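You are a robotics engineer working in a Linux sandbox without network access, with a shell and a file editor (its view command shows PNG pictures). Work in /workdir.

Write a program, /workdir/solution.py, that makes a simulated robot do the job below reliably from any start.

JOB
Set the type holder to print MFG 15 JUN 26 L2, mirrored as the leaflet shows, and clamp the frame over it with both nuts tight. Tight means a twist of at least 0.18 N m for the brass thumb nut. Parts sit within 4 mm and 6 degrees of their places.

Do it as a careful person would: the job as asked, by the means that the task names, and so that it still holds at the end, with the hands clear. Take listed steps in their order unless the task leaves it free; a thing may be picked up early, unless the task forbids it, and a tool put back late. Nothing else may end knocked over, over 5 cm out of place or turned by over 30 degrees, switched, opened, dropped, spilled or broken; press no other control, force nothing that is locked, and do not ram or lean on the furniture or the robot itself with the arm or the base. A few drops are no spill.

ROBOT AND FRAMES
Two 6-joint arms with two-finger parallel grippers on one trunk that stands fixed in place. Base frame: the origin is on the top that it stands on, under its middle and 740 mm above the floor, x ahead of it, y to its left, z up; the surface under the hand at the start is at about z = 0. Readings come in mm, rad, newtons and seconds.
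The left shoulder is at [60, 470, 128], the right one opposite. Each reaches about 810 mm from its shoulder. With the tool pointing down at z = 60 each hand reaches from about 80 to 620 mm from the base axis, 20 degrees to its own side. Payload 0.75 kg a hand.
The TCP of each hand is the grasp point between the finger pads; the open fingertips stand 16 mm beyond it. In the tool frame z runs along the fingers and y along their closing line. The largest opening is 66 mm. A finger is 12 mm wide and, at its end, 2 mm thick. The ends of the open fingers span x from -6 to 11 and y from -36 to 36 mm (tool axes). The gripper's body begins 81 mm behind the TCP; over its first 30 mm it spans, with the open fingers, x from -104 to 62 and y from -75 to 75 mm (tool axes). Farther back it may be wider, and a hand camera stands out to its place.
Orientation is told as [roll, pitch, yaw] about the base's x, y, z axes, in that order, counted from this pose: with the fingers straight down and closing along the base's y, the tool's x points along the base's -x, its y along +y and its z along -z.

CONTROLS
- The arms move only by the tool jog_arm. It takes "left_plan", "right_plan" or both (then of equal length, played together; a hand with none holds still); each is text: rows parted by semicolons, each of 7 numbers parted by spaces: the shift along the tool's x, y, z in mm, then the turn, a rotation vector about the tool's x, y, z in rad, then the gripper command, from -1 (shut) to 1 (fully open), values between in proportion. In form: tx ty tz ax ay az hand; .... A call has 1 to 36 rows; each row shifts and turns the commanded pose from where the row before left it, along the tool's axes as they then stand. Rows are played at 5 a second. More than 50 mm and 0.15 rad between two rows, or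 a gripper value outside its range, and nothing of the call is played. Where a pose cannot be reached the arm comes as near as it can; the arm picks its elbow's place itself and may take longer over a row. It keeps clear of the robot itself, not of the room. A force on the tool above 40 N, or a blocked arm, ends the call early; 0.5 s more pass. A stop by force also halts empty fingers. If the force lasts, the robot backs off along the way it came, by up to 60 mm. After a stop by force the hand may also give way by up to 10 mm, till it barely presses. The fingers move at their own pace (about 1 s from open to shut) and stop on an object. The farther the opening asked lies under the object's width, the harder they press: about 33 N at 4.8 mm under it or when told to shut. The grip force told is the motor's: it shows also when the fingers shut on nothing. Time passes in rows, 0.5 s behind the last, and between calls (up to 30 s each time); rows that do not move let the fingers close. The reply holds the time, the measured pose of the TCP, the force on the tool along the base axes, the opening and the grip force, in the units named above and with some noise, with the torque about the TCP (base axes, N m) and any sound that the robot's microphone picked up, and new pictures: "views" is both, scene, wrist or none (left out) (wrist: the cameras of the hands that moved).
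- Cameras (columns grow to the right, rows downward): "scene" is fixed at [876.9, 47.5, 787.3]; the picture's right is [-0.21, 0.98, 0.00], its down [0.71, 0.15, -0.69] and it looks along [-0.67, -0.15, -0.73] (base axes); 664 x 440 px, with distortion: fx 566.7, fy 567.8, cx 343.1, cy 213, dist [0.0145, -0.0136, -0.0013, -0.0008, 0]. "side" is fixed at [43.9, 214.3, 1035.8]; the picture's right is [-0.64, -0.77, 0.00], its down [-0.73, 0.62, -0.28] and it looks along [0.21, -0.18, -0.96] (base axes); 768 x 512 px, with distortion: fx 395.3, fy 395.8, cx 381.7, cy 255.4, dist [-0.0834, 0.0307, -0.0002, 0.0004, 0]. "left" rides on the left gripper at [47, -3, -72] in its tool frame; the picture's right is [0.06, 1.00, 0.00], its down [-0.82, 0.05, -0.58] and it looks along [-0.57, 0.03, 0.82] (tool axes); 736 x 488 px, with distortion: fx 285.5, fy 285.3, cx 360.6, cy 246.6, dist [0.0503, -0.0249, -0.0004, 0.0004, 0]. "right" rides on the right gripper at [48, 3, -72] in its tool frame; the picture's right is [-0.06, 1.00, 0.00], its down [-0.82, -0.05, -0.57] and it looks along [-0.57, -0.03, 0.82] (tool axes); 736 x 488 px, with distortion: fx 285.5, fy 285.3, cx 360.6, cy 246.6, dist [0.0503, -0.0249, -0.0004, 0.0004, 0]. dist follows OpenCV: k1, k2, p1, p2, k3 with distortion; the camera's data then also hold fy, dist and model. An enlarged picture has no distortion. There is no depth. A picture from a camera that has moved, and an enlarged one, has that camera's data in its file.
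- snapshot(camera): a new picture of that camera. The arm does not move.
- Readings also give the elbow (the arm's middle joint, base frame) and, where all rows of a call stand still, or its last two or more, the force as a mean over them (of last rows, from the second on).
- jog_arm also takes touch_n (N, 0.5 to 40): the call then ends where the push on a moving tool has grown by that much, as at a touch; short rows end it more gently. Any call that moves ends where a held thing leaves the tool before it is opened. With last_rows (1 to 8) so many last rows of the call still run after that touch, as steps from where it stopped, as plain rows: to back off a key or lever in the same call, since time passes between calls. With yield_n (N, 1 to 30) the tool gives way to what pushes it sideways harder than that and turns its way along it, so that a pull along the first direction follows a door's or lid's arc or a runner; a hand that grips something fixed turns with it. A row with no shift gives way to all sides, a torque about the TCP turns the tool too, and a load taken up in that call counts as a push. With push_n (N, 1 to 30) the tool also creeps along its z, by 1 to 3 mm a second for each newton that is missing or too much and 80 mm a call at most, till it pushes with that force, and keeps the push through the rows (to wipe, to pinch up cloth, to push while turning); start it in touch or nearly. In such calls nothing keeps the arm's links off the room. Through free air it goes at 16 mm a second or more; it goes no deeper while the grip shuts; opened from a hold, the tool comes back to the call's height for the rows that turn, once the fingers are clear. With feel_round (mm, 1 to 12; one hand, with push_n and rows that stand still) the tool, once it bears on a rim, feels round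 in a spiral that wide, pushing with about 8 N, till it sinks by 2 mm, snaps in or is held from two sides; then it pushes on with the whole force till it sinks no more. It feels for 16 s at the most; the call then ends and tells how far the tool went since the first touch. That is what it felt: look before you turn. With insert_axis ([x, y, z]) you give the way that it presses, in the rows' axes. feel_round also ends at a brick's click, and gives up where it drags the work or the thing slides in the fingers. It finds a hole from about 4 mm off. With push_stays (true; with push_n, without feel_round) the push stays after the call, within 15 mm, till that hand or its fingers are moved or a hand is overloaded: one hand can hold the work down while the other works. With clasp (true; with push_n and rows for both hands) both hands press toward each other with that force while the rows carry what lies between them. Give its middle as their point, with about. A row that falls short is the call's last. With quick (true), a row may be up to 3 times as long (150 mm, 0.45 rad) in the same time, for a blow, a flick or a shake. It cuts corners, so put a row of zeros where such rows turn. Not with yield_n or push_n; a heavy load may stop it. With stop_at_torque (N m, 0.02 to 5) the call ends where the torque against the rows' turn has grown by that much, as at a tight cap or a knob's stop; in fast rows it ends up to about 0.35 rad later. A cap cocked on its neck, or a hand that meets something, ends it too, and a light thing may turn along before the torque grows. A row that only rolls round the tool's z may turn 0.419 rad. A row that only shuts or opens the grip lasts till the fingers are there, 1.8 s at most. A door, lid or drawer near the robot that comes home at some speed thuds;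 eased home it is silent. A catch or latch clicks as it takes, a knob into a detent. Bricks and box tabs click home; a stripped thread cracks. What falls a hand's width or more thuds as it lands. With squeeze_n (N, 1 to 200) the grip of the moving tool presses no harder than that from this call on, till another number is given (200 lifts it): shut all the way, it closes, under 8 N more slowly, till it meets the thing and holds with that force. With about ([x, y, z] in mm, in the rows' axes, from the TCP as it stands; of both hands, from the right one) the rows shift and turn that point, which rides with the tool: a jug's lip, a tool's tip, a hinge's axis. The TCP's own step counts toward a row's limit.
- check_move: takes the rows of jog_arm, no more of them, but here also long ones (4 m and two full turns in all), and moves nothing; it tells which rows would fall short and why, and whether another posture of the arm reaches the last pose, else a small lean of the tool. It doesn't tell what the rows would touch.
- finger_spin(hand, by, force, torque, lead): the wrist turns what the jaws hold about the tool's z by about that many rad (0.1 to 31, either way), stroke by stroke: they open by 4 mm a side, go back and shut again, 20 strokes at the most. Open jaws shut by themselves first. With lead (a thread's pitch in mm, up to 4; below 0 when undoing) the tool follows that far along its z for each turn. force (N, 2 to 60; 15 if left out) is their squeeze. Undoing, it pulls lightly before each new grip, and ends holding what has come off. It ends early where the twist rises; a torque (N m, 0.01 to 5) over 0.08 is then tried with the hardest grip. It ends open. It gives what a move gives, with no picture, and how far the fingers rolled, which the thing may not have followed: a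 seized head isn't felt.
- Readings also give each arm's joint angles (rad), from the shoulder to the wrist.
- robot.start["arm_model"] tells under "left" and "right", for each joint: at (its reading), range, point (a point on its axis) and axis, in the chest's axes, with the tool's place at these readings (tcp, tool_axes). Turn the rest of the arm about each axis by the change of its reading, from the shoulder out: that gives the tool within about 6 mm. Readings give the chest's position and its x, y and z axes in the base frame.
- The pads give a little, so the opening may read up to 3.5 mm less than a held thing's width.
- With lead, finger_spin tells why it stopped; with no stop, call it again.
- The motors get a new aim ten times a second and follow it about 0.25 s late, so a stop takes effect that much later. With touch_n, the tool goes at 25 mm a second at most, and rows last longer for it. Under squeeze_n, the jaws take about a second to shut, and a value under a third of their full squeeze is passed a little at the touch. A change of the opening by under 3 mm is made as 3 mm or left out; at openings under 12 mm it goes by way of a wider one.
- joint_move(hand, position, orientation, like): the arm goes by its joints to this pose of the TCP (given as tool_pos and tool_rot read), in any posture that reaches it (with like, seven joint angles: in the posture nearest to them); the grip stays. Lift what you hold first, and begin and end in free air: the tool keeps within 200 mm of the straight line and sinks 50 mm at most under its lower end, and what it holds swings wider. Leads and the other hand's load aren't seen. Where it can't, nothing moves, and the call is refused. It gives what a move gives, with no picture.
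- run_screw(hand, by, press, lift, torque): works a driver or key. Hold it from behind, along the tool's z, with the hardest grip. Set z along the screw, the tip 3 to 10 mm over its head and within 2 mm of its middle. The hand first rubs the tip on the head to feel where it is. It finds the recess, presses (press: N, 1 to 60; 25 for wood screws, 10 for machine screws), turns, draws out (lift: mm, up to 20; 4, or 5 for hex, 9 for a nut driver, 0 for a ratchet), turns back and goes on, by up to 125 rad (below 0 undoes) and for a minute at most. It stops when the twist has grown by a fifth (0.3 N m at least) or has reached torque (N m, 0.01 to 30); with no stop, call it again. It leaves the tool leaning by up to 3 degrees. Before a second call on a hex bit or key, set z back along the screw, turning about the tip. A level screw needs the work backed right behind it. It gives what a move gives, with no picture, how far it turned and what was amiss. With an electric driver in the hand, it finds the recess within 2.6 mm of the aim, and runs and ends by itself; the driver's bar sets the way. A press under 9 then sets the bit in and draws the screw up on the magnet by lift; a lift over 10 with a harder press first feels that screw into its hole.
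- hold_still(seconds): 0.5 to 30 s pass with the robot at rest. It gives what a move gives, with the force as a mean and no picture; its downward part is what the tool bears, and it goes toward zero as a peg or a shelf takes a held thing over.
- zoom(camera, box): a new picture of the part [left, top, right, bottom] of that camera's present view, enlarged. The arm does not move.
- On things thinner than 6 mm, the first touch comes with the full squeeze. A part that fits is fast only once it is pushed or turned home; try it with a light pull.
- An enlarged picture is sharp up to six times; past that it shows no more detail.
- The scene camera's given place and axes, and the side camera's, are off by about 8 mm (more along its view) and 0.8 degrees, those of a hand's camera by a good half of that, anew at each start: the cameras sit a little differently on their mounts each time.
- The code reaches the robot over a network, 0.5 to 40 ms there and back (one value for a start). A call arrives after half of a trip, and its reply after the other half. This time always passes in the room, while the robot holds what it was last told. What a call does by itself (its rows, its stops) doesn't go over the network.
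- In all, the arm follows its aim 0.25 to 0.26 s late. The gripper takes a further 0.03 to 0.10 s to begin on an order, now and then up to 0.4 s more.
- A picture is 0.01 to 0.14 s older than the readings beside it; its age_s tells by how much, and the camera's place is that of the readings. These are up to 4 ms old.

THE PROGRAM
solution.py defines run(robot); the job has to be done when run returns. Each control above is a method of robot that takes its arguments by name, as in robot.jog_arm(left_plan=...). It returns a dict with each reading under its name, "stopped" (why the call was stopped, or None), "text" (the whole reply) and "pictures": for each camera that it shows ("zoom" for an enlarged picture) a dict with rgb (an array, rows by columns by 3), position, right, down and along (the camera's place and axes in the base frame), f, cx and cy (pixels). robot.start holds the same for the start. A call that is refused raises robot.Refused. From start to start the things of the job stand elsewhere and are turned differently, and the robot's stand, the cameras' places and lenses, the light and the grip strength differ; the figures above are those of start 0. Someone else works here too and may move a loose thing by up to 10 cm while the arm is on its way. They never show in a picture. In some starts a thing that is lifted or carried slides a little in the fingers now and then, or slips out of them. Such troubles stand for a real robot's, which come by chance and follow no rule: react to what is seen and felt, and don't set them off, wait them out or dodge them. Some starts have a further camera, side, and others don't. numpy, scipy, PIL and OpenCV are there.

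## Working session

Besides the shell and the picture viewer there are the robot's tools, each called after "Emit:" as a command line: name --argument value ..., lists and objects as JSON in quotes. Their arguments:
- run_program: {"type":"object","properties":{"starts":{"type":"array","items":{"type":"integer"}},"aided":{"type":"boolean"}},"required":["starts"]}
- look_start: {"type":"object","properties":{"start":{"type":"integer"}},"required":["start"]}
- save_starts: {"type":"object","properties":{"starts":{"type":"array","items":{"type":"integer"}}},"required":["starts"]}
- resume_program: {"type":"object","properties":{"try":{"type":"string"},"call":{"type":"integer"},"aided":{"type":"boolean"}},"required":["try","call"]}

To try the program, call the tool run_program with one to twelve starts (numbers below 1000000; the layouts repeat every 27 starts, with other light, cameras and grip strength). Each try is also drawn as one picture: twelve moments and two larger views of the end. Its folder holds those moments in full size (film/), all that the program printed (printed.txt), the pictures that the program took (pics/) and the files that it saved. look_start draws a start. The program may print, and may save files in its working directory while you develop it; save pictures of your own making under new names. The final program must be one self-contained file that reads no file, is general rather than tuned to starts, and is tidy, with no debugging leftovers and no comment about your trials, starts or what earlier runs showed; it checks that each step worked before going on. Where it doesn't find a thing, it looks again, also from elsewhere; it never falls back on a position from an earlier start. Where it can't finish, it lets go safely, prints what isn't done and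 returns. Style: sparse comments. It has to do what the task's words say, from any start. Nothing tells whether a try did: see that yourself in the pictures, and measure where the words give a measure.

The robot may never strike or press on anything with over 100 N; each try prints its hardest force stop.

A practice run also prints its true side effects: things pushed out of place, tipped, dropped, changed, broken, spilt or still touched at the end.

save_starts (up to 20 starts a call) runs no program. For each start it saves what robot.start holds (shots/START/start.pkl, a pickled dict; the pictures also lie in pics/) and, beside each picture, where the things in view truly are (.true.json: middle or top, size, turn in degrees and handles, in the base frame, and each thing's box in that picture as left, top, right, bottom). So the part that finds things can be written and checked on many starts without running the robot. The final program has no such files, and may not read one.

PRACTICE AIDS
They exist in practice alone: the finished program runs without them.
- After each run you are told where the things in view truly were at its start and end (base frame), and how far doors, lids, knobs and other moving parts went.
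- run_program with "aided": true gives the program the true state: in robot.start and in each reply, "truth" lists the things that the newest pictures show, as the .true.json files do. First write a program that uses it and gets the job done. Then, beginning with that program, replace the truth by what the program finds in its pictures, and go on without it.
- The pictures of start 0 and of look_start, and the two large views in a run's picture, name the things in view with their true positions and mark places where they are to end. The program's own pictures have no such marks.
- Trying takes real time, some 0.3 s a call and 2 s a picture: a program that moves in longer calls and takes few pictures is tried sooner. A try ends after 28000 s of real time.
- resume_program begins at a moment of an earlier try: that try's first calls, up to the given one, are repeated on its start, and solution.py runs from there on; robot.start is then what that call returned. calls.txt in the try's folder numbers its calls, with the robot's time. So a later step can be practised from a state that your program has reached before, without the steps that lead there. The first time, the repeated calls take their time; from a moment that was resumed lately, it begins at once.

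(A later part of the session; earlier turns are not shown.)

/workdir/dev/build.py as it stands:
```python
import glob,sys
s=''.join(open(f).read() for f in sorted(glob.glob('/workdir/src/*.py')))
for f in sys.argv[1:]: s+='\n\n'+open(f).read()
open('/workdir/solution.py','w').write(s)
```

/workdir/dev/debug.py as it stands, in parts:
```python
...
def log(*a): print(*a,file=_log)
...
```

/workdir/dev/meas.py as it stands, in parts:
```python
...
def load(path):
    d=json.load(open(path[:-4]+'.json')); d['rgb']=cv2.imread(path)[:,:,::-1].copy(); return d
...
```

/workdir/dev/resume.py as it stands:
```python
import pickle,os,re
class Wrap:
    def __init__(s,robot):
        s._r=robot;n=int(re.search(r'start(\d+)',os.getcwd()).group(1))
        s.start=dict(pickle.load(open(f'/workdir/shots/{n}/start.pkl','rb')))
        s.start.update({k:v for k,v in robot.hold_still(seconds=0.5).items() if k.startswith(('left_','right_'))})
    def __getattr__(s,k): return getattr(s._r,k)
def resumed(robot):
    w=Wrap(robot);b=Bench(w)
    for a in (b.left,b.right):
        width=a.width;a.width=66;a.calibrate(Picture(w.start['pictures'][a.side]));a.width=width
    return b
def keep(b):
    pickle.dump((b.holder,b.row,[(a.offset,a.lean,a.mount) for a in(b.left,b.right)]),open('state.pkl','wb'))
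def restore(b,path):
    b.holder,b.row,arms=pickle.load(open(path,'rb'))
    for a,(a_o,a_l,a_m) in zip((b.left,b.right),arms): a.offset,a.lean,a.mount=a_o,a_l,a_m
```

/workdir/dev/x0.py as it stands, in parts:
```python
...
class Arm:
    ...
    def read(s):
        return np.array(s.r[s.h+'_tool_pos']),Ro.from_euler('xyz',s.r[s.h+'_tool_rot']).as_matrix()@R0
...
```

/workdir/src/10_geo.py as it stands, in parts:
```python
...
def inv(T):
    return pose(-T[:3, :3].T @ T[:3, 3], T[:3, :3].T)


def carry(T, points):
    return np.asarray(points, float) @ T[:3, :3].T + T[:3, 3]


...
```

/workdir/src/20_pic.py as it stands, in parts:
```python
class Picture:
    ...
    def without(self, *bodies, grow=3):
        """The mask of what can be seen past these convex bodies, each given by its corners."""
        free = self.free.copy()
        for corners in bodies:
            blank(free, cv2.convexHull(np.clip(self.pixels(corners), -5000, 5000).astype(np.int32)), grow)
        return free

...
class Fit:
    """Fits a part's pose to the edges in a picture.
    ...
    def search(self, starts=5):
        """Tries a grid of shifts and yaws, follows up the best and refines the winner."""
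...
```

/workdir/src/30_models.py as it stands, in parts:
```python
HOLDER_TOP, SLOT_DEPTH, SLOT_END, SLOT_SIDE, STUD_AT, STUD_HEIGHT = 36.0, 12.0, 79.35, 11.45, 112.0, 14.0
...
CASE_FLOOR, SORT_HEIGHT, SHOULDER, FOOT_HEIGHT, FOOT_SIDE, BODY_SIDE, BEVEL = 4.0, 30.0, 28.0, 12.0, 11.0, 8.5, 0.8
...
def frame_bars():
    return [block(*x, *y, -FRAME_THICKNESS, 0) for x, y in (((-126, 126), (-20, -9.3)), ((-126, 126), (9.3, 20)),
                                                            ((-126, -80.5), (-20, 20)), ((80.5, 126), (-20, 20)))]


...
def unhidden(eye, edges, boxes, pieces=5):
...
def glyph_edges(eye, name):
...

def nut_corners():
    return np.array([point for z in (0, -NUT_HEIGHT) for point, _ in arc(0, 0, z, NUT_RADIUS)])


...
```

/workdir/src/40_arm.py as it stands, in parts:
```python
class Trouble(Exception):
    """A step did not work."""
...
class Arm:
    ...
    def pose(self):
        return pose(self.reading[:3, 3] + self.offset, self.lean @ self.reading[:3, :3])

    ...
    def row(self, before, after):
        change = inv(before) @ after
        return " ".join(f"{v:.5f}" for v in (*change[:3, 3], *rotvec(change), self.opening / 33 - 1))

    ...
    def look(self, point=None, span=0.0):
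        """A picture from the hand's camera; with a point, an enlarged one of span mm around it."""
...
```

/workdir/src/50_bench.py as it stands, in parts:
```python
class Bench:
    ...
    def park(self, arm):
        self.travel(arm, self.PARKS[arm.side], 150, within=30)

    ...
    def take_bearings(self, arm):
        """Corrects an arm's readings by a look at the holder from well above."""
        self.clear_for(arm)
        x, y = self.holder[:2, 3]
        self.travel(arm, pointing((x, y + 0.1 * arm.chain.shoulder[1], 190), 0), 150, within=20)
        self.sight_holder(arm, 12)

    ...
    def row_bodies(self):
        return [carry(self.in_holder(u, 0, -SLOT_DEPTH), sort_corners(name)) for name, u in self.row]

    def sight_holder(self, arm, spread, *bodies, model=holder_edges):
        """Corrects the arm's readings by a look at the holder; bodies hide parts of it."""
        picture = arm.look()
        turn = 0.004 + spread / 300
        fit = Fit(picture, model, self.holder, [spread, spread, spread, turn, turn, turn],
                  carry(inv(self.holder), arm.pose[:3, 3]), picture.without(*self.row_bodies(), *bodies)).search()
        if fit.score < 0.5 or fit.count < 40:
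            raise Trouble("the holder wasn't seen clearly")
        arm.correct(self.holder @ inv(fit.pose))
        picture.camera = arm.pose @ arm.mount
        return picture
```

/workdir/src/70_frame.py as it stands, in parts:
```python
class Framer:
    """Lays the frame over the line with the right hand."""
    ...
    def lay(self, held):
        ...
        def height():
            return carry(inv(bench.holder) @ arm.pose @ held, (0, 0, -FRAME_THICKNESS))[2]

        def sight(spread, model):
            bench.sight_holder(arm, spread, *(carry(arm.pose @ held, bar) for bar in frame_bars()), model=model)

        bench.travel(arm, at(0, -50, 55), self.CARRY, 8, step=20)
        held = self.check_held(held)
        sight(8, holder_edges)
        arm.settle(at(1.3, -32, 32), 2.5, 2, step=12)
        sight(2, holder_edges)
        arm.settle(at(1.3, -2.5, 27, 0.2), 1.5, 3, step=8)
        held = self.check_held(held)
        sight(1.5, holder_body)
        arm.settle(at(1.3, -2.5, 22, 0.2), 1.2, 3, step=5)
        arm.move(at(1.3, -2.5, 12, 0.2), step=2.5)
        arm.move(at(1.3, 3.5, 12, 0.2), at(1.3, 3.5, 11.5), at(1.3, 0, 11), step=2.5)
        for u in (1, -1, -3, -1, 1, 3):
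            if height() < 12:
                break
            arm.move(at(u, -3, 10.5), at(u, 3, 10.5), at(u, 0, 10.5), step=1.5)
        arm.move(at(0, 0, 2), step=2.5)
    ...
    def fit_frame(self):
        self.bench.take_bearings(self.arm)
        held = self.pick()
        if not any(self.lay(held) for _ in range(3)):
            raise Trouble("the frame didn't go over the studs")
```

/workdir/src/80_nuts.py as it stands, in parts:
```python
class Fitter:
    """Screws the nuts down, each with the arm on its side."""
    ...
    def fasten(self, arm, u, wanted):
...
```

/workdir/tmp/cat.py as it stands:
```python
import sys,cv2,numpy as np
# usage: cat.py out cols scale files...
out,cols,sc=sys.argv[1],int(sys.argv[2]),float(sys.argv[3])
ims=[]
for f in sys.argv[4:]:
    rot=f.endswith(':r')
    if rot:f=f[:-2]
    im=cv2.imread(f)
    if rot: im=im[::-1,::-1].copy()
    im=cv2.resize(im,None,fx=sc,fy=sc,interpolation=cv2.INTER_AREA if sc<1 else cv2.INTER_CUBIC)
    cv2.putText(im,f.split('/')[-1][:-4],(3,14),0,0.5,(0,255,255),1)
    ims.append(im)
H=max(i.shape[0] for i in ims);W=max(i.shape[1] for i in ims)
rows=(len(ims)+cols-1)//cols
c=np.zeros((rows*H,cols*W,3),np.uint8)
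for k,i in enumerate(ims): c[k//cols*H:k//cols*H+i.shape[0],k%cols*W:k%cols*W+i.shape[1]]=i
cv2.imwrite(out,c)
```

```bash
cd /workdir; sed -n '/## line done/,$p' runs/023_start3/log.txt | cut -c1-210 | head -70
```

```text
## line done
292 l travel<park at[246.8 325.2 242.4] miss[-3.2 -4.8  2.4][-0.6 -0.6 -0.6] F[ 3.4 -3.1  1.7] w27.6 
295 r travel<take_bearings at[286.3 -38.7 186.3] miss[-1.6  2.3 -3.7][-0.7 -0.5  0.2] F[ -4.4 -11.9  -3.3] w66.1 
   fit69 sight_holder<take_bearings s0.90 n398 d[ 0.3 -4.8  2.1][ 0.   1.7 -2.6] e[0.9 0.5 0.4] 
   fit70 find_bar<find_frame s0.78 n150 d[-0.3  3.7  2.3][-0.1  0.  -0.7] e[0.6 2.3 3.1] H:[355.6  15.4 -14.7] [-0.1 -0.  31.5]
   fit71 find_bar<find_frame s0.53 n89 d[ 3.  -2.   0.9][-0.1  0.   1.5] e[1.3 3.5 4. ] H:[-274.5  -77.7  -16.1] [-0.1  0.  -6.8]
   fit72 find_bar<find_frame s0.77 n143 d[-4.1 -0.1 -2.1][-0.   0.  -0.3] e[0.6 1.5 3.5] H:[346.2  34.1 -19.1] [-0.   0.  31.9]
   fit73 find_bar<find_frame s0.49 n44 d[ -1.4 -17.3  -1.4][-0.  -0.   1.6] e[5.5 0.7 5.8] H:[-281.1  -84.2  -18.4] [-0.  -0.  -6.7]
300 r travel<overview at[ 288.4 -330.4  261.2] miss[-0.5 -0.4  1.2][ 0.6  0.2 -0.2] F[4.5 4.1 3.4] w66.1 
   fit74 find_bar<find_frame s0.90 n253 d[ 2.  -0.2 -5.2][ 3.  -0.2 -0.8] e[0.5 0.3 1.9] H:[351.3  37.3 -22.2] [ 3.   0.6 31.4]
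   fit75 find_bar<find_frame s0.84 n181 d[-22.4   0.   -5.7][ 2.5  0.  -0.7] e[0.6 0.4 2.4] H:[390.2  61.2 -22.7] [ 2.5  0.7 31.5]
   fit76 find_bar<find_frame s0.68 n219 d[26.7 -0.6 -3.3][ 1.5 -1.1 -0.9] e[0.8 0.2 1.4] H:[312.9  13.4 -20.3] [ 1.7 -0.7 31.3]
   fit77 find_bar<find_frame s0.47 n71 d[14.2 -9.7 -8.8][ 2.2  0.9 -0.9] e[0.8 4.6 5.3] H:[453.8 257.1 -25.8] [2.2 1.  4.3]
305 r travel<pick at[ 319.1 -339.4   97.8] miss[0.1 3.2 0.5][0.4 0.2 0.2] F[-0.4  0.9  2.7] w66.1 
   fit78 pick<fit_frame s0.77 n212 d[-4.7  5.3  3.4][-0.9 -0.6 -0.5] e[0.7 0.1 0.5] H:[344.6  39.3 -18.8] [-0.7 -0.9 30.9]
306 r settle<pick at[ 322.4 -334.3   50.9] miss[1.2 1.6 0.2][-0.3  0.1  0.4] F[ 1.3 -0.2  4.1] w66.1 
   fit79 pick<fit_frame s0.91 n243 d[0.6 0.9 0.8][-0.3  0.2  0.1] e[0.5 0.  0.4] H:[344.7  40.4 -18. ] [-0.4  0.1 31. ]
307 r settle<take at[ 322.3 -335.8   35.3] miss[-0.   0.2 -0.3][ 0.1 -0.1  0. ] F[0.7 2.2 3.2] w66.1 
308 r settle<take at[ 322.8 -336.7   26.6] miss[ 0.5 -0.7  0. ][ 0.1 -0.1  0. ] F[0.3 1.3 3.1] w66.1 
310 r take<pick at[ 321.8 -337.2   25.8] miss[-0.5 -1.2 -0.8][0.1 0.2 0.1] F[-0.7  0.5  3.8] w39.2 
311 r take<pick at[ 322.3 -337.7   39.1] miss[-0.  -1.7 -1.5][-0.2  0.4 -0.2] F[-0.1 -0.2 -6.4] w39.2 
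   fit80 check_held<pick s0.94 n241 d[ 0.9 -0.4  0.1][-0.7  0.1 -0.1] e[0.5 0.  0.2] H:[346.6  40.   -5.4] [-1.6 -0.2 30.6]
318 r travel<lay at[240.2  10.  105.5] miss[ 2.  -0.3  1. ][-0.3 -1.3 -0.5] F[1.6 1.  2.1] w39.2 
   fit81 check_held<lay s0.83 n214 d[ 0.4 -0.1 -1.8][-0.6 -0.1 -0.2] e[0.6 0.1 0.2] H:[  0.6 -47.9  59.2] [ 0.7 -0.3 -0.6]
   fit82 sight_holder<sight s0.81 n121 d[-10.4  -0.2 -11. ][ 2.7  1.  -0.1] e[1.9 0.5 0.5] 
320 r settle<lay at[255.1   8.1  82.3] miss[-1.1 -1.  -1. ][-0.4  0.5 -0. ] F[-2.  -0.7  2. ] w39.2 
   fit83 sight_holder<sight s0.56 n123 d[1.3 1.4 5.9][ 0.6 -0.4 -0.1] e[0.9 0.5 0.5] 
322 r settle<lay at[283.4   9.3  77.1] miss[ 0.8  0.5 -0.9][-0.1 -0.3 -0.1] F[-0.9 -5.2  0.5] w39.2 
   fit84 check_held<lay s0.96 n246 d[-0.4 -0.2 -0.2][ 1.2  0.2 -0. ] e[0.5 0.  0.2] H:[ 0.4 -2.8 30.8] [13.   0.1 -0.1]
   fit85 sight_holder<sight s0.61 n43 d[-1.2 -1.5  1.3][-0.3  0.4  0.5] e[1.2 0.6 1.3] 
324 r settle<lay at[282.6   8.2  72.6] miss[-0.4 -0.2 -0.6][-0.1  0.2  0.1] F[-0.7  1.7  0.8] w39.2 
326 r lay<<genexpr> at[283.2   8.3  68.7] miss[ 0.2 -0.1  5.5][ 0.1 -0.1  0.1] F[-1.   3.1  8.7] w39.2 
330 r lay<<genexpr> at[288.4  10.5  71.1] miss[-0.2  2.2  8.7][ 0.9 -0.4  0.2] F[3.5 9.6 5. ] w39.2 
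334 r lay<<genexpr> at[288.5  10.4  71.1] miss[-0.1  1.7  9.2][ 1.2 -0.3  0.3] F[4.7 9.3 4.1] w39.2 
337 r lay<<genexpr> at[288.9  10.7  71. ] miss[0.3 0.  9.1][ 0.7 -0.1  0.1] F[ 1.2 -1.3  1.9] w39.2 
340 r lay<<genexpr> at[289.7  11.6  70.8] miss[ 1.1 -1.1  8.9][ 0.5 -0.1 -0.1] F[3.  7.6 5.6] w39.2 
343 r lay<<genexpr> at[289.7  11.2  70.7] miss[1.1 0.5 8.8][ 0.8 -0.1 -0.1] F[4.2 7.7 4.5] w39.2 
346 r lay<<genexpr> at[289.1  10.6  70.4] miss[0.5 1.9 8.5][ 1.1 -0.4  0.2] F[ 4.5 11.3  3.7] w39.2 
350 r lay<<genexpr> at[288.7   9.5  70.4] miss[0.1 2.8 8.5][ 1.1 -0.3  0.3] F[4.9 7.6 0.9] w39.2 
352 r lay<<genexpr> at[289.5  11.   69.8] miss[ 0.9  1.3 16.4][ 1.2 -0.6  0.3] F[ -6.2 -14.5  14. ] w39.2 
354 r lay<<genexpr> at[287.5   9.4  83.7] miss[-1.1 -0.2 -2.7][-0.   0.3 -0. ] F[ 1.5  2.2 -5.1] w39.2 
356 r travel<lay at[237.4   9.9 107.4] miss[-0.9 -0.4  3. ][-0.  -0.3  0.5] F[1.2 1.1 1.7] w39.2 
   fit86 check_held<lay s0.82 n211 d[-0.3 -0.  -0.7][ 0.  -1.5 -0.7] e[0.6 0.1 0.2] H:[  0.1 -50.8  62.3] [ 0.3 -1.5 -0.2]
   fit87 sight_holder<sight s0.96 n119 d[ 1.4 -0.5 -3.9][-0.4 -0.2 -0.3] e[1.7 1.  1.1] 
357 r settle<lay at[257.4   8.3  83.6] miss[1.2 0.1 1.4][ 0.2 -0.  -0.3] F[0.1 1.2 2.3] w39.2 
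   fit88 sight_holder<sight s0.64 n174 d[-1.4 -0.7 -0. ][ 2.3  0.1 -0.1] e[1.  0.2 0.3] 
360 r settle<lay at[283.8   6.4  74.7] miss[ 1.  -1.5 -2.3][-0.1  0.  -0.1] F[ 0.9 -1.6  2.3] w39.2 
361 r settle<lay at[283.5   8.5  77. ] miss[0.7 0.6 0. ][-0.2  0.  -0.2] F[ -2.2 -10.9  -1.1] w39.2 
   fit89 check_held<lay s0.96 n246 d[ 0.6 -0.2 -0.1][ 1.4  0.1 -0. ] e[0.5 0.  0.2] H:[ 1.3 -3.  31.8] [12.8 -0.2 -0.1]
   fit90 sight_holder<sight s0.96 n43 d[-1.5 -0.7  1.4][-0.2  0.5  0.3] e[1.2 0.6 1.3] 
362 r settle<lay at[281.2   9.4  73.4] miss[-2.   0.9  1.3][-0.1 -0.1 -0.2] F[ -3.7 -10.2   0.2] w39.2 
363 r settle<lay at[283.7   9.   71.4] miss[ 0.5  0.5 -0.7][0.  0.2 0.4] F[-0.6  3.2  3. ] w39.2 
365 r lay<<genexpr> at[285.2  10.5  70.4] miss[2.  2.  8.3][ 0.9 -0.3  0.2] F[-1.4  2.5 12.6] w39.2 
369 r lay<<genexpr> at[290.4  13.4  72.9] miss[ 1.8  5.  11.6][ 2.  -0.6  0.5] F[3.  7.9 5.6] w39.2 
372 r lay<<genexpr> at[290.5  13.7  72.8] miss[ 1.9  5.  12. ][ 2.  -0.6  0.6] F[4.3 8.3 6.3] w39.2 
376 r lay<<genexpr> at[290.8  14.6  73. ] miss[ 2.2  3.9 12.2][ 1.6 -0.4  0.5] F[2.  5.6 4.6] w39.2 
379 r lay<<genexpr> at[291.9  17.2  72.8] miss[ 3.3  4.5 12. ][ 1.8 -0.6  0.5] F[ 4.5 10.6  4.6] w39.2 
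382 r lay<<genexpr> at[291.2  15.4  72.8] miss[ 2.6  4.7 12. ][ 1.7 -0.4  0.5] F[3.5 4.9 5.7] w39.2 
385 r lay<<genexpr> at[290.5  14.6  72.7] miss[ 1.9  5.9 11.9][ 1.9 -0.5  0.6] F[4.2 9.2 4.1] w39.2 
388 r lay<<genexpr> at[289.9  12.7  72.5] miss[ 1.3  6.  11.7][ 1.9 -0.3  0.8] F[ 3.2 11.3  4.5] w39.2 
390 r lay<<genexpr> at[290.5  16.1  72.2] miss[ 1.9  6.4 19.9][ 2.2 -0.7  0.4] F[-5.2 -9.6 16.6] w39.2 
393 r lay<<genexpr> at[289.2  12.   84.6] miss[ 0.6  2.3 -0.7][0.1 0.  0.5] F[ 1.1  3.4 -3.9] w39.2 
395 r travel<lay at[238.9   8.2 101.6] miss[ 0.7 -2.  -2.8][-0.1  0.2  0.1] F[1.8 3.7 1.6] w39.2 
   fit91 check_held<lay s0.89 n226 d[-0.2  0.1 -0.4][-0.  -4.1 -0.8] e[0.6 0.  0.2] H:[  1.8 -49.2  56.8] [-0.2 -4.1 -0.7]
   fit92 sight_holder<sight s0.85 n128 d[ 2.9 -0.4 -1.5][-0.3 -0.7 -0.2] e[1.9 0.5 0.5] 
396 r settle<lay at[257.1   7.3  84. ] miss[ 1.1 -0.6  1.9][ 0.   0.3 -0.6] F[ 3.  12.3 -2.7] w39.2 
   fit93 sight_holder<sight s0.57 n146 d[-0.7  1.9  2.4][ 0.1  0.2 -0.1] e[1.  0.2 0.3] 
398 r settle<lay at[283.5   7.1  76.9] miss[ 0.8 -0.5  0.1][ 0.  -0.2  0.4] F[2.1 1.8 1.6] w39.2 
   fit94 check_held<lay s0.97 n248 d[ 0.1 -0.1  0.5][ 1.9 -0.4  0.2] e[0.5 0.  0.2] H:[ 1.9 -2.9 32.4] [13.5 -0.3  0.5]
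   fit95 sight_holder<sight s0.95 n41 d[-1.3 -1.2  1.4][-0.2  0.4  0.4] e[1.2 0.6 1.3] 
```

```bash
cd /workdir; sed -n '/## line done/,$p' runs/023_start6/log.txt | cut -c1-210 | head -70; cat runs/023_start3/printed.txt | tail -30 | cut -c1-300
```

```text
## line done
321 l travel<park at[244.3 328.1 244.6] miss[-5.7 -1.9  4.6][-1.2 -0.7 -1. ] F[ 3.8 -4.4  3.6] w27.9 
324 r travel<take_bearings at[285.5 -42.9 183.9] miss[-3.8  0.6 -6.1][-0.7 -0.6 -0.1] F[ -4.8 -11.4  -4.7] w66.1 
   fit72 sight_holder<take_bearings s0.84 n374 d[ 1.9 -6.1  0.8][-1.4  2.4  2.4] e[0.9 0.5 0.4] 
   fit73 find_bar<find_frame s0.73 n130 d[-5.2  7.8  7.6][-0.7 -0.9 -1.2] e[2.5 3.1 4.2] H:[273.3  33.1  -9.4] [ -0.9  -0.8 -19.8]
   fit74 find_bar<find_frame s0.37 n62 d[-13.2 -13.8  18.2][-0.   0.5  4.9] e[1.8 5.4 4.4] H:[-366.4 -114.9    1.2] [  0.1   0.5 -13.7]
   fit75 find_bar<find_frame s0.55 n82 d[  4.9 -14.5  -1.9][ 0.  -0.1  1.1] e[1.8 0.5 5.2] H:[-341.3 -109.3  -18.9] [ -0.   -0.1 -17.4]
   fit76 find_bar<find_frame s0.32 n57 d[-3.8  1.7  1.1][ 0.  -0.   1.1] e[1.8 1.6 5.9] H:[-299.2   40.4  -15.9] [  0.   -0.  -17.4]
   fit77 find_bar<find_frame s0.45 n84 d[-22.  -20.1  -8.8][ 0.1 -0.2  3.8] e[0.7 2.2 5.1] H:[310.4  14.1 -25.8] [  0.   -0.2 -28.2]
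328 r travel<overview at[ 317.4 -267.2  262.2] miss[2.3 2.3 2.2][ 0.6  0.1 -0.3] F[6.  5.9 2.6] w66.1 
   fit78 find_bar<find_frame s0.91 n271 d[-2.2  1.3 -0.2][ 0.9  0.7 -1.9] e[0.6 0.2 0.8] H:[254.3  54.1 -17.2] [  1.    0.5 -20.4]
   fit79 find_bar<find_frame s0.67 n211 d[-24.4   1.4  -3.6][2.5 0.4 2.5] e[0.9 0.4 1.7] H:[297.9  38.5 -20.6] [  2.6  -0.1 -20.5]
   fit80 find_bar<find_frame s0.86 n183 d[  4.5 -16.1  42.8][ 1.6 -1.1  0.4] e[1.1 0.1 1.2] H:[12.1  2.4 25.8] [ 1.6 -1.1 -0.2]
   fit81 find_bar<find_frame s0.74 n200 d[21.8 -2.2 -0.3][1.1 0.5 2.5] e[0.6 0.3 1.5] H:[211.5  70.2 -17.3] [  1.2   0.2 -20.5]
332 r travel<pick at[ 345.8 -244.4  102.4] miss[-1.3  2.4  0.1][0.2 0.  0.5] F[ 0.9 -0.5  3.6] w66.1 
   fit82 pick<fit_frame s0.88 n239 d[ 0.8 -2.1 -0.5][-0.3 -0.4 -1. ] e[0.7 0.1 0.5] H:[254.4  51.9 -17.7] [ -0.3  -0.3 -21.4]
333 r settle<pick at[ 346.2 -246.3   54.7] miss[1.2 0.6 2.9][-0.1  0.2  0.8] F[1.  1.1 3.8] w66.1 
334 r settle<pick at[ 345.  -247.5   50.3] miss[ 0.  -0.6 -1.5][-0.  -0.2 -0.2] F[ 6.   4.1 -2.4] w66.1 
   fit83 pick<fit_frame s0.86 n237 d[0.6 0.3 0.4][ 0.2  0.2 -0.3] e[0.5 0.1 0.3] H:[255.1  51.9 -17.2] [  0.3   0.1 -21.7]
335 r settle<take at[ 344.9 -248.    36.8] miss[-0.1 -0.4  0.5][ 0.1 -0.3 -0.2] F[1.3 0.6 2.4] w66.1 
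337 r settle<take at[ 344.2 -247.4   26.2] miss[-0.8  0.2 -1.1][ 0.3  0.  -0.3] F[0.1 1.8 3.5] w66.1 
338 r settle<take at[ 344.7 -248.    27.7] miss[-0.3 -0.4  0.4][-0.3  0.4  0.1] F[-4.8 -3.   1.8] w66.1 
339 r take<pick at[ 345.9 -247.6   28.3] miss[0.9 0.  1. ][-0.3  0.2  0.2] F[-0.4 -0.7  3. ] w39.2 
341 r take<pick at[ 343.9 -248.8   37.2] miss[-1.1 -1.2 -4.1][-0.6  0.6  0.3] F[ 0.2  0.  -6.1] w39.2 
   fit84 check_held<pick s0.87 n227 d[ 0.9 -0.4 -0.5][ 0.4  0.1 -0.2] e[0.5 0.  0.2] H:[256.5  50.2  -8.3] [  0.6  -0.2 -21.7]
346 r travel<lay at[242.    7.5 106. ] miss[2.2 0.4 0.5][-0.1 -1.  -0.4] F[ 0.4 -0.8  2. ] w39.2 
   fit85 check_held<lay s0.85 n221 d[-0.4  0.1 -0. ][-0.8 -0.2  0.1] e[0.6 0.  0.2] H:[ -0.7 -47.6  60.5] [ 0.2 -0.3 -0.3]
   fit86 sight_holder<sight s0.91 n147 d[-1.6  2.4  1.4][-1.3 -0.3 -0.5] e[1.3 0.4 0.3] 
348 r settle<lay at[257.3   4.7  82. ] miss[-0.3 -0.9 -0.5][-0.1 -0.  -0. ] F[ -5.5 -10.6  -1.6] w39.2 
   fit87 sight_holder<sight s0.91 n261 d[ 0.3  1.1 -0.1][-0.4  0.3 -0.2] e[0.7 0.2 0.2] 
350 r settle<lay at[285.3   6.1  76. ] miss[ 1.1  0.3 -1.3][-0.2  0.3  0.2] F[ 6.2 13.6 -2.8] w39.2 
351 r settle<lay at[283.7   6.5  77.1] miss[-0.5  0.7 -0.2][ 0.   0.3 -0.4] F[ 5.6 12.4 -2.1] w39.2 
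   fit88 check_held<lay s0.84 n220 d[ 0.4  0.2 -0.2][0.7 0.2 0.1] e[0.5 0.  0.2] H:[ 1.  -3.8 31.5] [11.9  0.1 -0.3]
   fit89 sight_holder<sight s0.97 n36 d[ 0.  -0.3  0. ][-0.   0.   0.1] e[1.5 0.6 1.5] 
!! the holder wasn't seen clearly
Traceback (most recent call last):
  File "solution.py", line 1555, in run
    try:_run(robot)
        ~~~~^^^^^^^
  File "solution.py", line 1512, in run
    Framer(b).fit_frame();keep(b);log('## frame done')
    ~~~~~~~~~~~~~~~~~~~^^
  File "solution.py", line 1319, in fit_frame
    raise Trouble("the frame didn't go over the studs")
<run_path>.Trouble: the frame didn't go over the studs
```

```bash
cd /workdir; python3 tmp/cat.py tmp/a.png 2 0.9 runs/023_start3/ov/{082,083,084,085,088,090}.jpg
```

```text
(no output)
```

View /workdir/tmp/a.png

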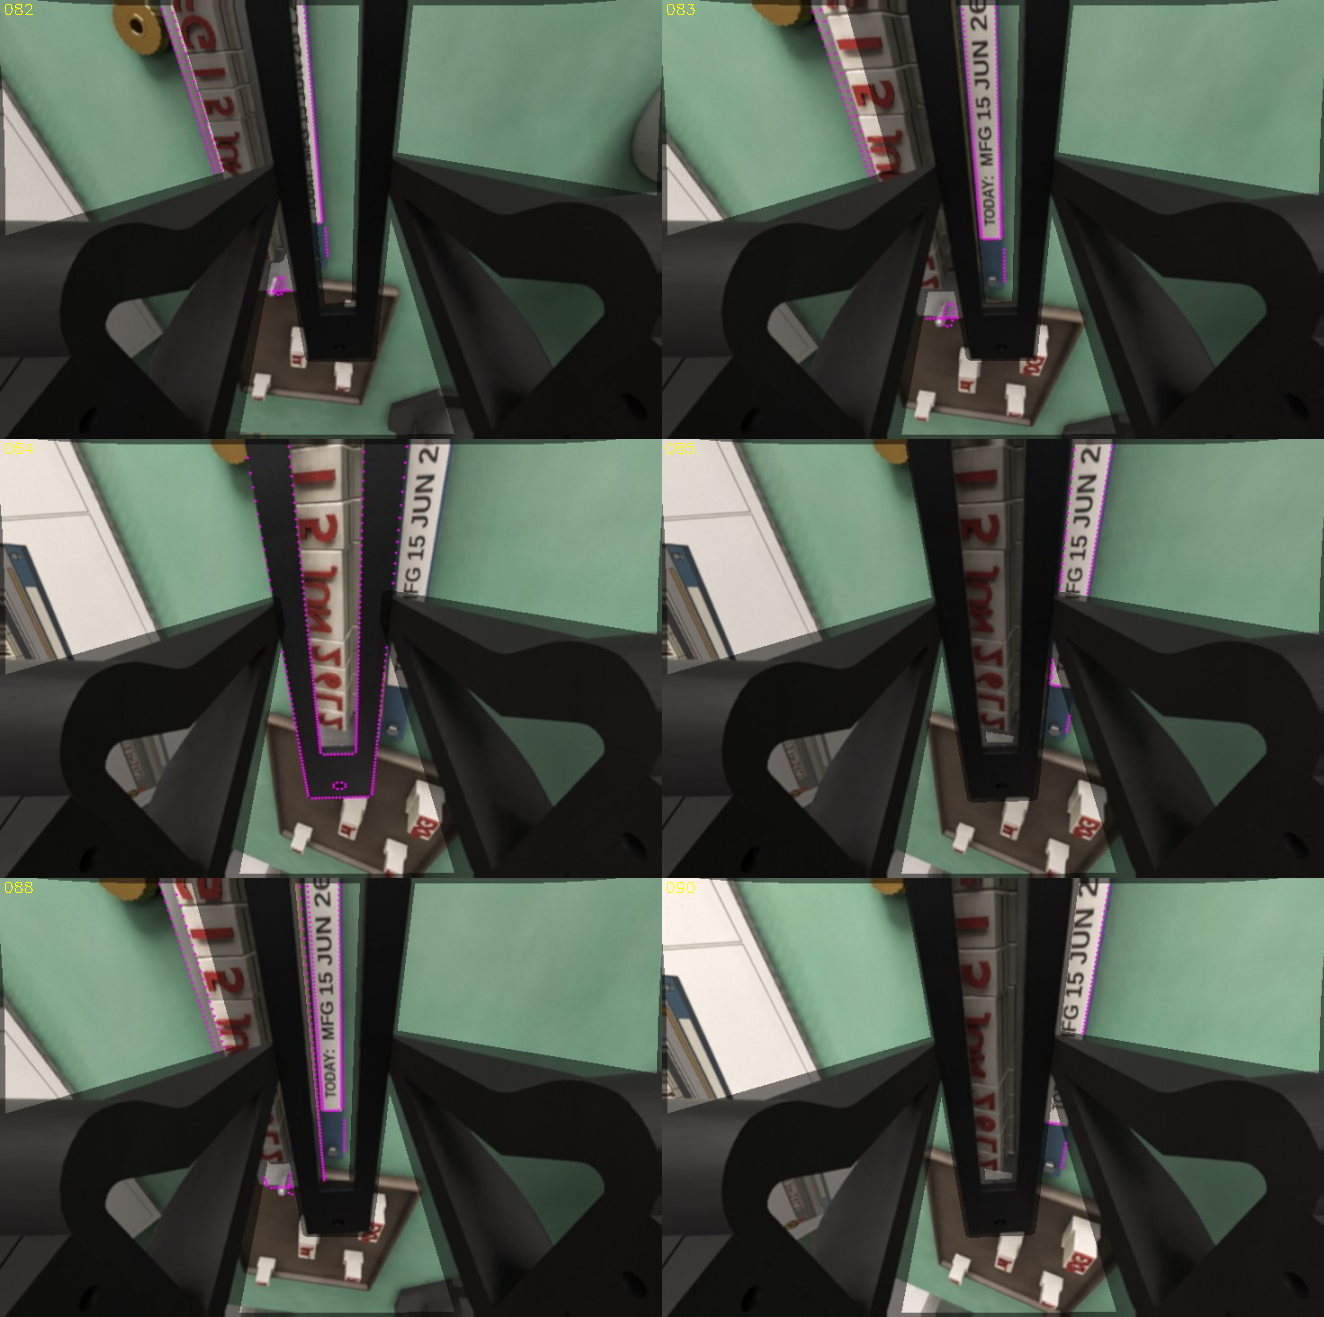

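```bash
cd /workdir; python3 - <<'E'
import re
p='src/30_models.py';s=open(p).read()
s=s.replace('''def nut_corners():''','''def line_edges(row, holder=holder_edges):
    """The holder with the sorts of this row in it, each given by its name and place."""
    def edges(eye):
        line = np.array([(-SLOT_END, -BODY_SIDE - 1, 0), (SLOT_END, BODY_SIDE + 1, SORT_HEIGHT - SLOT_DEPTH)])
        found = unhidden(eye, holder(eye), [line], 9)
        for name, u in row:
            place = np.array([u, 0, -SLOT_DEPTH])
            found += list(np.array(glyph_edges(eye - place, name)).reshape(-1, 2, 3) + place)
        return found
    return edges


def nut_corners():''')
open(p,'w').write(s)
p='src/50_bench.py';s=open(p).read()
s=s.replace('''    def sight_holder(self, arm, spread, *bodies, model=holder_edges):''','''    def sight_holder(self, arm, spread, *bodies, model=None):''')
s=s.replace('''        fit = Fit(picture, model, self.holder, [spread, spread, spread, turn, turn, turn],
                  carry(inv(self.holder), arm.pose[:3, 3]), picture.without(*self.row_bodies(), *bodies)).search()''','''        free = picture.without(*bodies, *([] if model else self.row_bodies()))
        fit = Fit(picture, model or holder_edges, self.holder, [spread, spread, spread, turn, turn, turn],
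                  carry(inv(self.holder), arm.pose[:3, 3]), free).search()''')
s+='''
    def read_line(self, arm):
        """Measures where the sorts stand in the slot."""
        picture = arm.look(self.holder[:3, 3], 200)
        seen = Fit(picture, holder_edges, self.holder, [2, 2, 2, 0.01, 0.01, 0.01], free=picture.without(*self.row_bodies()))
        seen = seen.search(2).pose
        for k, (name, u) in enumerate(self.row):
            fit = Fit(picture, lambda eye: glyph_edges(eye, name), seen @ pose((u, 0, -SLOT_DEPTH)),
                      [1.5, 0.6, 0.2, 0.003, 0.003, 0.02], (0, 0, SORT_HEIGHT)).search(2)
            if fit.score < 0.4:
                raise Trouble(f"{name} isn't seen in the line")
            self.row[k] = name, u + fit.change[0]
'''
open(p,'w').write(s)
p='src/70_frame.py';s=open(p).read()
s=s.replace('''        def sight(spread, model):
            bench.sight_holder(arm, spread, *(carry(arm.pose @ held, bar) for bar in frame_bars()), model=model)''','''        def sight(spread):
            bench.sight_holder(arm, spread, *(carry(arm.pose @ held, bar) for bar in frame_bars()),
                               model=line_edges(bench.row))''')
s=s.replace('sight(8, holder_edges)','sight(6)').replace('sight(2, holder_edges)','sight(2)').replace('sight(1.5, holder_body)','sight(1.5)')
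s=s.replace('''        self.bench.take_bearings(self.arm)
''','''        self.bench.take_bearings(self.arm)
        self.bench.read_line(self.arm)
''')
open(p,'w').write(s)
E
grep -n "292\.\|29[0-5]" runs/023_start3/calls.txt | head -8 | cut -c1-120; grep -n " 32[0-4]\." runs/023_start6/calls.txt | head | cut -c1-120; python3 -c "
import json;d=json.load(open('shots/3/pics/000_scene.true.json'));print(str(d)[:900])"
```

```text
252:252 292.0 s jog_arm
253:253 295.3 s jog_arm
254:254 295.3 s snapshot
255:255 295.5 s snapshot
256:256 295.9 s snapshot
290:290 355.9 s snapshot
291:291 357.4 s jog_arm
292:292 357.4 s snapshot
274:274 320.6 s jog_arm
275:275 324.0 s jog_arm
276:276 324.0 s snapshot
277:277 324.2 s snapshot
278:278 324.6 s snapshot
{'time_s': 0.0, 'things': [{'name': 'mfg type', 'centre': [346.0, 297.0, 19.0], 'size': [36.0, 22.0, 30.0], 'yaw': -97.0, 'tilt': 0, 'foot_top_z': [4.0, 34.0], 'box': [520, 291, 547, 310]}, {'name': 'figure one type', 'centre': [228.0, 253.0, 19.0], 'size': [14.0, 22.0, 30.0], 'yaw': -97.0, 'tilt': 0, 'foot_top_z': [4.0, 34.0], 'box': [486, 240, 497, 258]}, {'name': 'figure five type', 'centre': [276.0, 188.0, 19.0], 'size': [14.0, 22.0, 30.0], 'yaw': -97.0, 'tilt': 0, 'foot_top_z': [4.0, 34.0], 'box': [458, 263, 469, 281]}, {'name': 'june type', 'centre': [297.0, 361.0, 19.0], 'size': [36.0, 22.0, 30.0], 'yaw': -97.0, 'tilt': 0, 'foot_top_z': [4.0, 34.0], 'box': [547, 266, 574, 284]}, {'name': 'figure two type', 'centre': [242.0, 368.0, 19.0], 'size': [14.0, 22.0, 30.0], 'yaw': -97.0, 'tilt': 0, 'foot_top_z': [4.0, 34.0], 'box': [547, 242, 560, 259]}, {'name': 'figure six type', 'centre
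```

```bash
cd /workdir; cp runs/023_start3/state.pkl tmp/line3.pkl; cp runs/023_start6/state.pkl tmp/line6.pkl; cat > dev/e6.py <<'E'
def run(robot):
    n=int(re.search(r'start(\d+)',os.getcwd()).group(1))
    b=resumed(robot);restore(b,f'/workdir/tmp/line{n}.pkl');log(b.row)
    try:
        Framer(b).fit_frame();keep(b);log('## frame done',b.row)
        f=Fitter(b);f.fasten(b.right,STUD_AT,2);log('## nut done');f.fasten(b.left,-STUD_AT,1);log('## nut done')
        b.park(b.left);b.park(b.right)
    except Trouble as t: print('TROUBLE',t)
E
python3 dev/build.py dev/resume.py dev/e6.py dev/debug.py
```

```text
(no output)
```

Emit:
resume_program --try "023_start3" --call 251

```text
start 3: the program crashed; ended at 394 s after 63 calls; force stops 0; side effects: none; picture: runs/024_start3/film.png
truly, at the start (base frame, mm): mfg type middle [346.0, 297.0, 19.0], turned -97.0 degrees; figure one type middle [228.0, 253.0, 19.0], turned -97.0 degrees; figure five type middle [276.0, 188.0, 19.0], turned -97.0 degrees; june type middle [297.0, 361.0, 19.0], turned -97.0 degrees; figure two type middle [242.0, 368.0, 19.0], turned -97.0 degrees; figure six type middle [332.0, 181.0, 19.0], turned -97.0 degrees; letter l type middle [290.0, 303.0, 19.0], turned -97.0 degrees; figure two type middle [339.0, 239.0, 19.0], turned -97.0 degrees; clamp frame middle [311.0, -349.0, 17.0], turned -59.0 degrees; brass thumb nut middle [339.0, -58.0, 6.0], turned 25.0 degrees; brass thumb nut middle [341.0, -112.0, 6.0], turned 76.0 degrees; figure three type middle [353.0, 354.0, 19.0], turned -97.0 degrees; july type middle [283.0, 246.0, 19.0], turned -97.0 degrees; leaflet middle [552.0, 34.0, 133.0], turned -92.0 degrees; type case middle [287.0, 275.0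, 6.0], turned -97.0 degrees; figure seven type middle [235.0, 310.0, 19.0], turned -97.0 degrees
truly, at the end (base frame, mm): mfg type middle [285.0, -61.0, 39.0], turned -90.0 degrees; figure one type middle [285.0, -36.0, 39.0], turned -90.0 degrees; figure five type middle [285.0, -22.0, 39.0], turned -90.0 degrees; june type middle [285.0, 3.0, 39.0], turned -90.0 degrees; figure two type middle [285.0, 28.0, 39.0], turned -90.0 degrees; figure six type middle [285.0, 42.0, 39.0], turned -90.0 degrees; letter l type middle [285.0, 56.0, 39.0], turned -90.0 degrees; figure two type middle [285.0, 70.0, 39.0], turned -90.0 degrees; clamp frame middle [285.0, -1.0, 39.0], turned -90.0 degrees; brass thumb nut middle [339.0, -58.0, 6.0], turned 25.0 degrees; brass thumb nut middle [341.0, -112.0, 6.0], turned 76.0 degrees; figure seven type middle [235.0, 310.0, 19.0], turned -97.0 degrees; july type middle [283.0, 246.0, 19.0], turned -97.0 degrees; type case middle [287.0, 275.0, 6.0], turned -97.0 degrees; figure three type middle [353.0, 354.0, 19.0], turned -97.0 degrees; exp type middle [221.0, 195.0, 19.0], turned -97.0 degrees
Traceback (most recent call last):
  File "solution.py", line 1584, in run
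    try:_run(robot)
        ~~~~^^^^^^^
  File "solution.py", line 1541, in run
    f=Fitter(b);f.fasten(b.right,STUD_AT,2);log('## nut done');f.fasten(b.left,-STUD_AT,1);log('## nut done')
                ~~~~~~~~^^^^^^^^^^^^^^^^^^^
  File "solution.py", line 1497, in fasten
    self.survey(wanted)
    ~~~~~~~~~~~^^^^^^^^
  File "solution.py", line 1368, in survey
    picture.free = picture.without(*bench.holder_bodies(), grow=-2)
                   ~~~~~~~~~~~~~~~^^^^^^^^^^^^^^^^^^^^^^^^^^^^^^^^^
  File "solution.py", line 120, in without
    blank(free, cv2.convexHull(np.clip(self.pixels(corners), -5000, 5000).astype(np.int32)), grow)
    ~~~~~^^^^^^^^^^^^^^^^^^^^^^^^^^^^^^^^^^^^^^^^^^^^^^^^^^^^^^^^^^^^^^^^^^^^^^^^^^^^^^^^^^^^^^^^^
  File "solution.py", line 177, in blank
    cv2.polylines(mask, [outline], True, 0, 2 * grow + 1)
    ~~~~~~~~~~~~~^^^^^^^^^^^^^^^^^^^^^^^^^^^^^^^^^^^^^^^^
cv2.error: OpenCV(4.12.0) /io/opencv/modules/imgproc/src/drawing.cpp:2057: error: (-215:Assertion failed) pts && npts && ncontours >= 0 && 0 <= thickness && thickness <= MAX_THICKNESS && 0 <= shift && shift <= XY_SHIFT in function 'polylines'
```

```bash
cd /workdir; grep -v find_bar runs/024_start3/log.txt | cut -c1-200 | sed -e 's/np.float64//g' | awk 'NR<14 || NR>24'; python3 tmp/cat.py tmp/a.png 2 0.9 $(ls runs/024_start3/ov/*.jpg | tail -4)
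```

```text
[('MFG', (59.1990659506206)), ('1', (36.35941051582922)), ('5', (22.294543054705027)), ('JUN', (-1.453493576233054)), ('2', (-26.902999661597335)), ('
294 l travel<park at[247.3 328.4 244.9] miss[-2.7 -1.6  4.9][-1.4 -0.7 -0.3] F[ 3.9 -4.2  2.8] w27.6 
297 r travel<take_bearings at[291.9 -40.  186. ] miss[ 4.  1. -4.][-0.8  0.3  0.2] F[ -5.5 -11.1  -4.3] w66.1 
   fit7 sight_holder<take_bearings s0.86 n387 d[-0.  -4.6  2.2][ 0.1  1.5 -2.7] e[0.9 0.6 0.5] 
   fit8 read_line<fit_frame s0.83 n333 d[-0.   0.  -0.3][0.2 0.1 0. ] e[0.2 0.  0.2] H:[-0.   0.  -0.3] [0.2 0.1 0. ]
   fit9 read_line<fit_frame s0.95 n105 d[2.3 0.1 0. ][ 0.  -0.  -0.1] e[0.1 0.1 0.2] H:[ 61.4   0.2 -12.4] [ 0.2  0.1 -0. ]
   fit10 read_line<fit_frame s1.00 n20 d[ 0.  -0.2 -0. ][-0.  -0.  -0.1] e[0.1 0.3 0.2] H:[ 36.3  -0.1 -12.4] [ 0.2  0.1 -0. ]
   fit11 read_line<fit_frame s1.00 n29 d[ 0.2 -0.5 -0. ][ 0.  -0.   0.1] e[0.1 0.1 0.2] H:[ 22.4  -0.4 -12.3] [0.2 0.1 0.1]
   fit12 read_line<fit_frame s0.96 n90 d[-1.   0.1  0. ][0. 0. 0.] e[0.1 0.1 0.2] H:[ -2.5   0.2 -12.3] [0.2 0.1 0. ]
   fit13 read_line<fit_frame s0.97 n28 d[-0.5 -0.1 -0. ][-0.   0.  -0.1] e[0.1 0.1 0.2] H:[-27.4  -0.  -12.2] [ 0.2  0.1 -0. ]
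   fit14 read_line<fit_frame s0.96 n25 d[ 0.2 -0.1 -0. ][ 0.  -0.   0.1] e[0.1 0.1 0.2] H:[-41.4  -0.  -12.2] [0.2 0.1 0.1]
   fit15 read_line<fit_frame s1.00 n28 d[ 1.7 -0.1 -0. ][0.  0.  0.1] e[0.1 0.1 0.2] H:[-55.4  -0.  -12.2] [0.2 0.1 0.1]
   fit16 read_line<fit_frame s0.97 n29 d[-0.2  0.1  0. ][-0.  -0.  -0.1] e[0.2 0.1 0.2] H:[-69.4   0.2 -12.1] [ 0.2  0.1 -0. ]
   fit28 check_held<lay s0.92 n237 d[ 0.5  0.2 -1.8][ 0.  -0.1 -0.1] e[0.6 0.1 0.2] H:[  1.3 -42.8  57. ] [ 1.  -0.7 -0.1]
   fit29 sight_holder<sight s0.89 n401 d[ 1.9 -0.7 -0.1][-1.   1.6  0.1] e[0.2 0.2 0.2] 
321 r settle<lay at[256.8   8.5  81.8] miss[ 0.6 -0.2 -0.6][ 0.1  0.2 -0.5] F[-0.1  2.3  2. ] w39.2 
   fit30 sight_holder<sight s0.84 n317 d[-0.2  0.1  0.2][-0.  -0.2 -0.3] e[0.1 0.1 0.2] 
323 r settle<lay at[282.8   7.9  75.6] miss[ 0.  -0.6 -1.6][-0.3  0.1  0.4] F[0.4 1.3 2.2] w39.2 
324 r settle<lay at[282.1   8.   75.5] miss[-0.7 -0.5 -1.7][-0.3  0.1  0.1] F[ 5.2  9.7 -2.6] w39.2 
325 r settle<lay at[281.7   9.1  77.1] miss[-1.1  0.6 -0.1][ 0.2 -0.2  0.2] F[ 5.5 13.8 -1.6] w39.2 
   fit31 check_held<lay s0.96 n247 d[-0.  -0.3 -0.1][ 0.8 -0.  -0. ] e[0.5 0.  0.2] H:[ 0.6 -4.8 31.6] [12.4  0.2  0.2]
   fit32 sight_holder<sight s0.83 n280 d[-0.3 -0.7 -0.4][-0.4  0.6  0.5] e[0.1 0.1 0.2] 
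327 r settle<lay at[283.6   8.8  73.9] miss[0.4 0.4 1.5][ 0.3 -0.  -0.4] F[-1.1  2.2  1.9] w39.2 
328 r settle<lay at[282.9   8.   72.8] miss[-0.3 -0.4  0.4][ 0.   0.2 -0.3] F[-0.8  0.8  2.1] w39.2 
330 r lay<<genexpr> at[283.    8.2  65.2] miss[-0.2 -0.2  2.8][ 0.1  0.2 -0.2] F[-0.3  2.3  4.8] w39.2 
334 r lay<<genexpr> at[288.9  10.4  63.6] miss[0.3 2.1 2.1][0.4 0.1 0. ] F[ 7.3 15.4 -0.4] w39.2 
338 r lay<<genexpr> at[288.7  10.3  63.5] miss[0.1 1.7 2.5][ 0.5 -0.   0.2] F[ 5.7  9.8 -2.6] w39.2 
341 r lay<<genexpr> at[289.2  10.4  62.9] miss[ 0.6 -0.2  1.9][-0.   0.3 -0.2] F[ 2.3  3.4 -1.8] w39.2 
344 r lay<<genexpr> at[289.2  11.1  62.7] miss[ 0.6 -1.5  1.7][-0.   0.2 -0.2] F[ 3.9  7.  -1.4] w39.2 
348 r lay<<genexpr> at[289.3  10.3  63.2] miss[ 0.7 -0.3  2.2][ 0.2  0.3 -0.1] F[ 5.4  9.2 -0.9] w39.2 
351 r lay<<genexpr> at[288.9  10.2  63. ] miss[0.3 1.6 2. ][ 0.7  0.1 -0.2] F[ 5.2 11.7 -2.4] w39.2 
354 r lay<<genexpr> at[288.1  10.2  64.4] miss[-0.5  3.6  3.4][ 1.  -0.1  0.1] F[ 4.5  9.5 -4.1] w39.2 
356 r lay<<genexpr> at[288.9  10.8  58.2] miss[0.3 1.2 5.7][ 0.7 -0.2  0.1] F[ 0.6 -2.4  3.2] w39.2 
358 r lay<<genexpr> at[286.6   8.4  83. ] miss[-2.  -1.2 -2.5][-0.3  0.6  0.2] F[ 0.6  1.2 -5.7] w39.2 
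360 r travel<lay at[240.   10.9 108.2] miss[1.6 1.1 4.6][ 0.1 -0.4 -0. ] F[ 0.5 -1.   1.7] w39.2 
   fit33 check_held<lay s0.83 n215 d[ 0.3  0.  -2. ][-0.7  1.8 -0.2] e[0.5 0.1 0.2] H:[ -0.8 -48.3  62.6] [-0.4  1.9 -0.2]
   fit34 sight_holder<sight s0.74 n311 d[ 0.7 -0.7  0.2][ 0.8 -0.4 -0.4] e[0.2 0.2 0.2] 
362 r settle<lay at[257.9   8.9  84.3] miss[ 1.6 -0.   1.8][ 0.6 -0.1 -0.2] F[-3.4 -5.5 -0.4] w39.2 
   fit35 sight_holder<sight s0.83 n406 d[-0.5  1.4  0.5][-0.5 -0.3 -0.1] e[0.1 0.1 0.1] 
364 r settle<lay at[283.9   6.5  74.4] miss[ 1.1 -2.1 -2.9][-0.4  0.1  0.4] F[ 0.9 -0.3  1.4] w39.2 
365 r settle<lay at[282.8   9.1  76.5] miss[-0.   0.5 -0.8][-0.4  0.1 -0.2] F[ -3.5 -11.7  -1.1] w39.2 
   fit36 check_held<lay s0.91 n236 d[0.1 0.1 0.1][ 1.1 -0.1 -0.1] e[0.5 0.  0.2] H:[ 0.9 -3.5 31.3] [12.5 -0.5 -0.3]
   fit37 sight_holder<sight s0.94 n301 d[-0.3 -1.6 -0.8][0.6 0.6 0.5] e[0.1 0.1 0.1] 
367 r settle<lay at[281.5   8.7  69.5] miss[-1.5  0.  -2.8][-0.2  0.1 -0.2] F[ 3.1 13.8 -2.7] w39.2 
368 r settle<lay at[283.1  10.1  73.6] miss[0.1 1.4 1.3][ 0.5 -0.   0.2] F[ 2.1  7.7 -3.4] w39.2 
368 r settle<lay at[283.6   8.8  74.8] miss[0.6 0.1 2.5][ 0.3 -0.1  0.1] F[-2.1 -3.6  0.1] w39.2 
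370 r lay<<genexpr> at[284.    7.5  65.3] miss[ 1.  -1.2  3. ][ 0.  -0.2  0.1] F[0.  3.  3.7] w39.2 
375 r lay<<genexpr> at[289.3   8.1  64.7] miss[ 0.9 -0.5  3.2][ 0.1 -0.3  0. ] F[ 6.9 12.8 -0.8] w39.2 
378 r lay<<genexpr> at[289.2   8.6  64.9] miss[ 0.8 -0.3  3.9][ 0.2 -0.1 -0.1] F[ 7.1 12.6  0.5] w39.2 
382 r lay<<genexpr> at[289.5  10.9  63.5] miss[1.1 0.  2.5][ 0.1 -0.2 -0.1] F[ 6.8 14.3 -2.1] w39.2 
385 r lay<<genexpr> at[289.4  11.7  61. ] miss[ 1.  -1.2  0. ][-0.  -0.1 -0.3] F[ 6.3 13.6 -1.1] w39.2 
387 r lay<<genexpr> at[289.7  10.6  56.1] miss[1.3 0.7 3.6][ 0.4 -0.  -0.1] F[ 5.7 13.2 -1.8] w39.2 
388 r lay<<genexpr> at[289.7   9.6  55.7] miss[ 1.3 -0.3  3.2][ 0.2 -0.  -0.2] F[ 4.3 10.8 -0.2] w54.2 
391 r lay<<genexpr> at[290.2  10.5 127.8] miss[0.5 0.9 2.1][-0.  0.  0.] F[ 0.9  0.5 -4.8] w54.2 
## frame done [('MFG', (61.48137338834164)), ('1', (36.38999464494584)), ('5', (22.49979613888186)), ('JUN', (-2.444557315581267)), ('2', (-27.3599499
394 r travel<overview at[280.7 -44.4 237.8] miss[-2.3 -0.4 -2.2][-0.4  0.2  0.2] F[4.3 6.9 0.6] w54.2 
```

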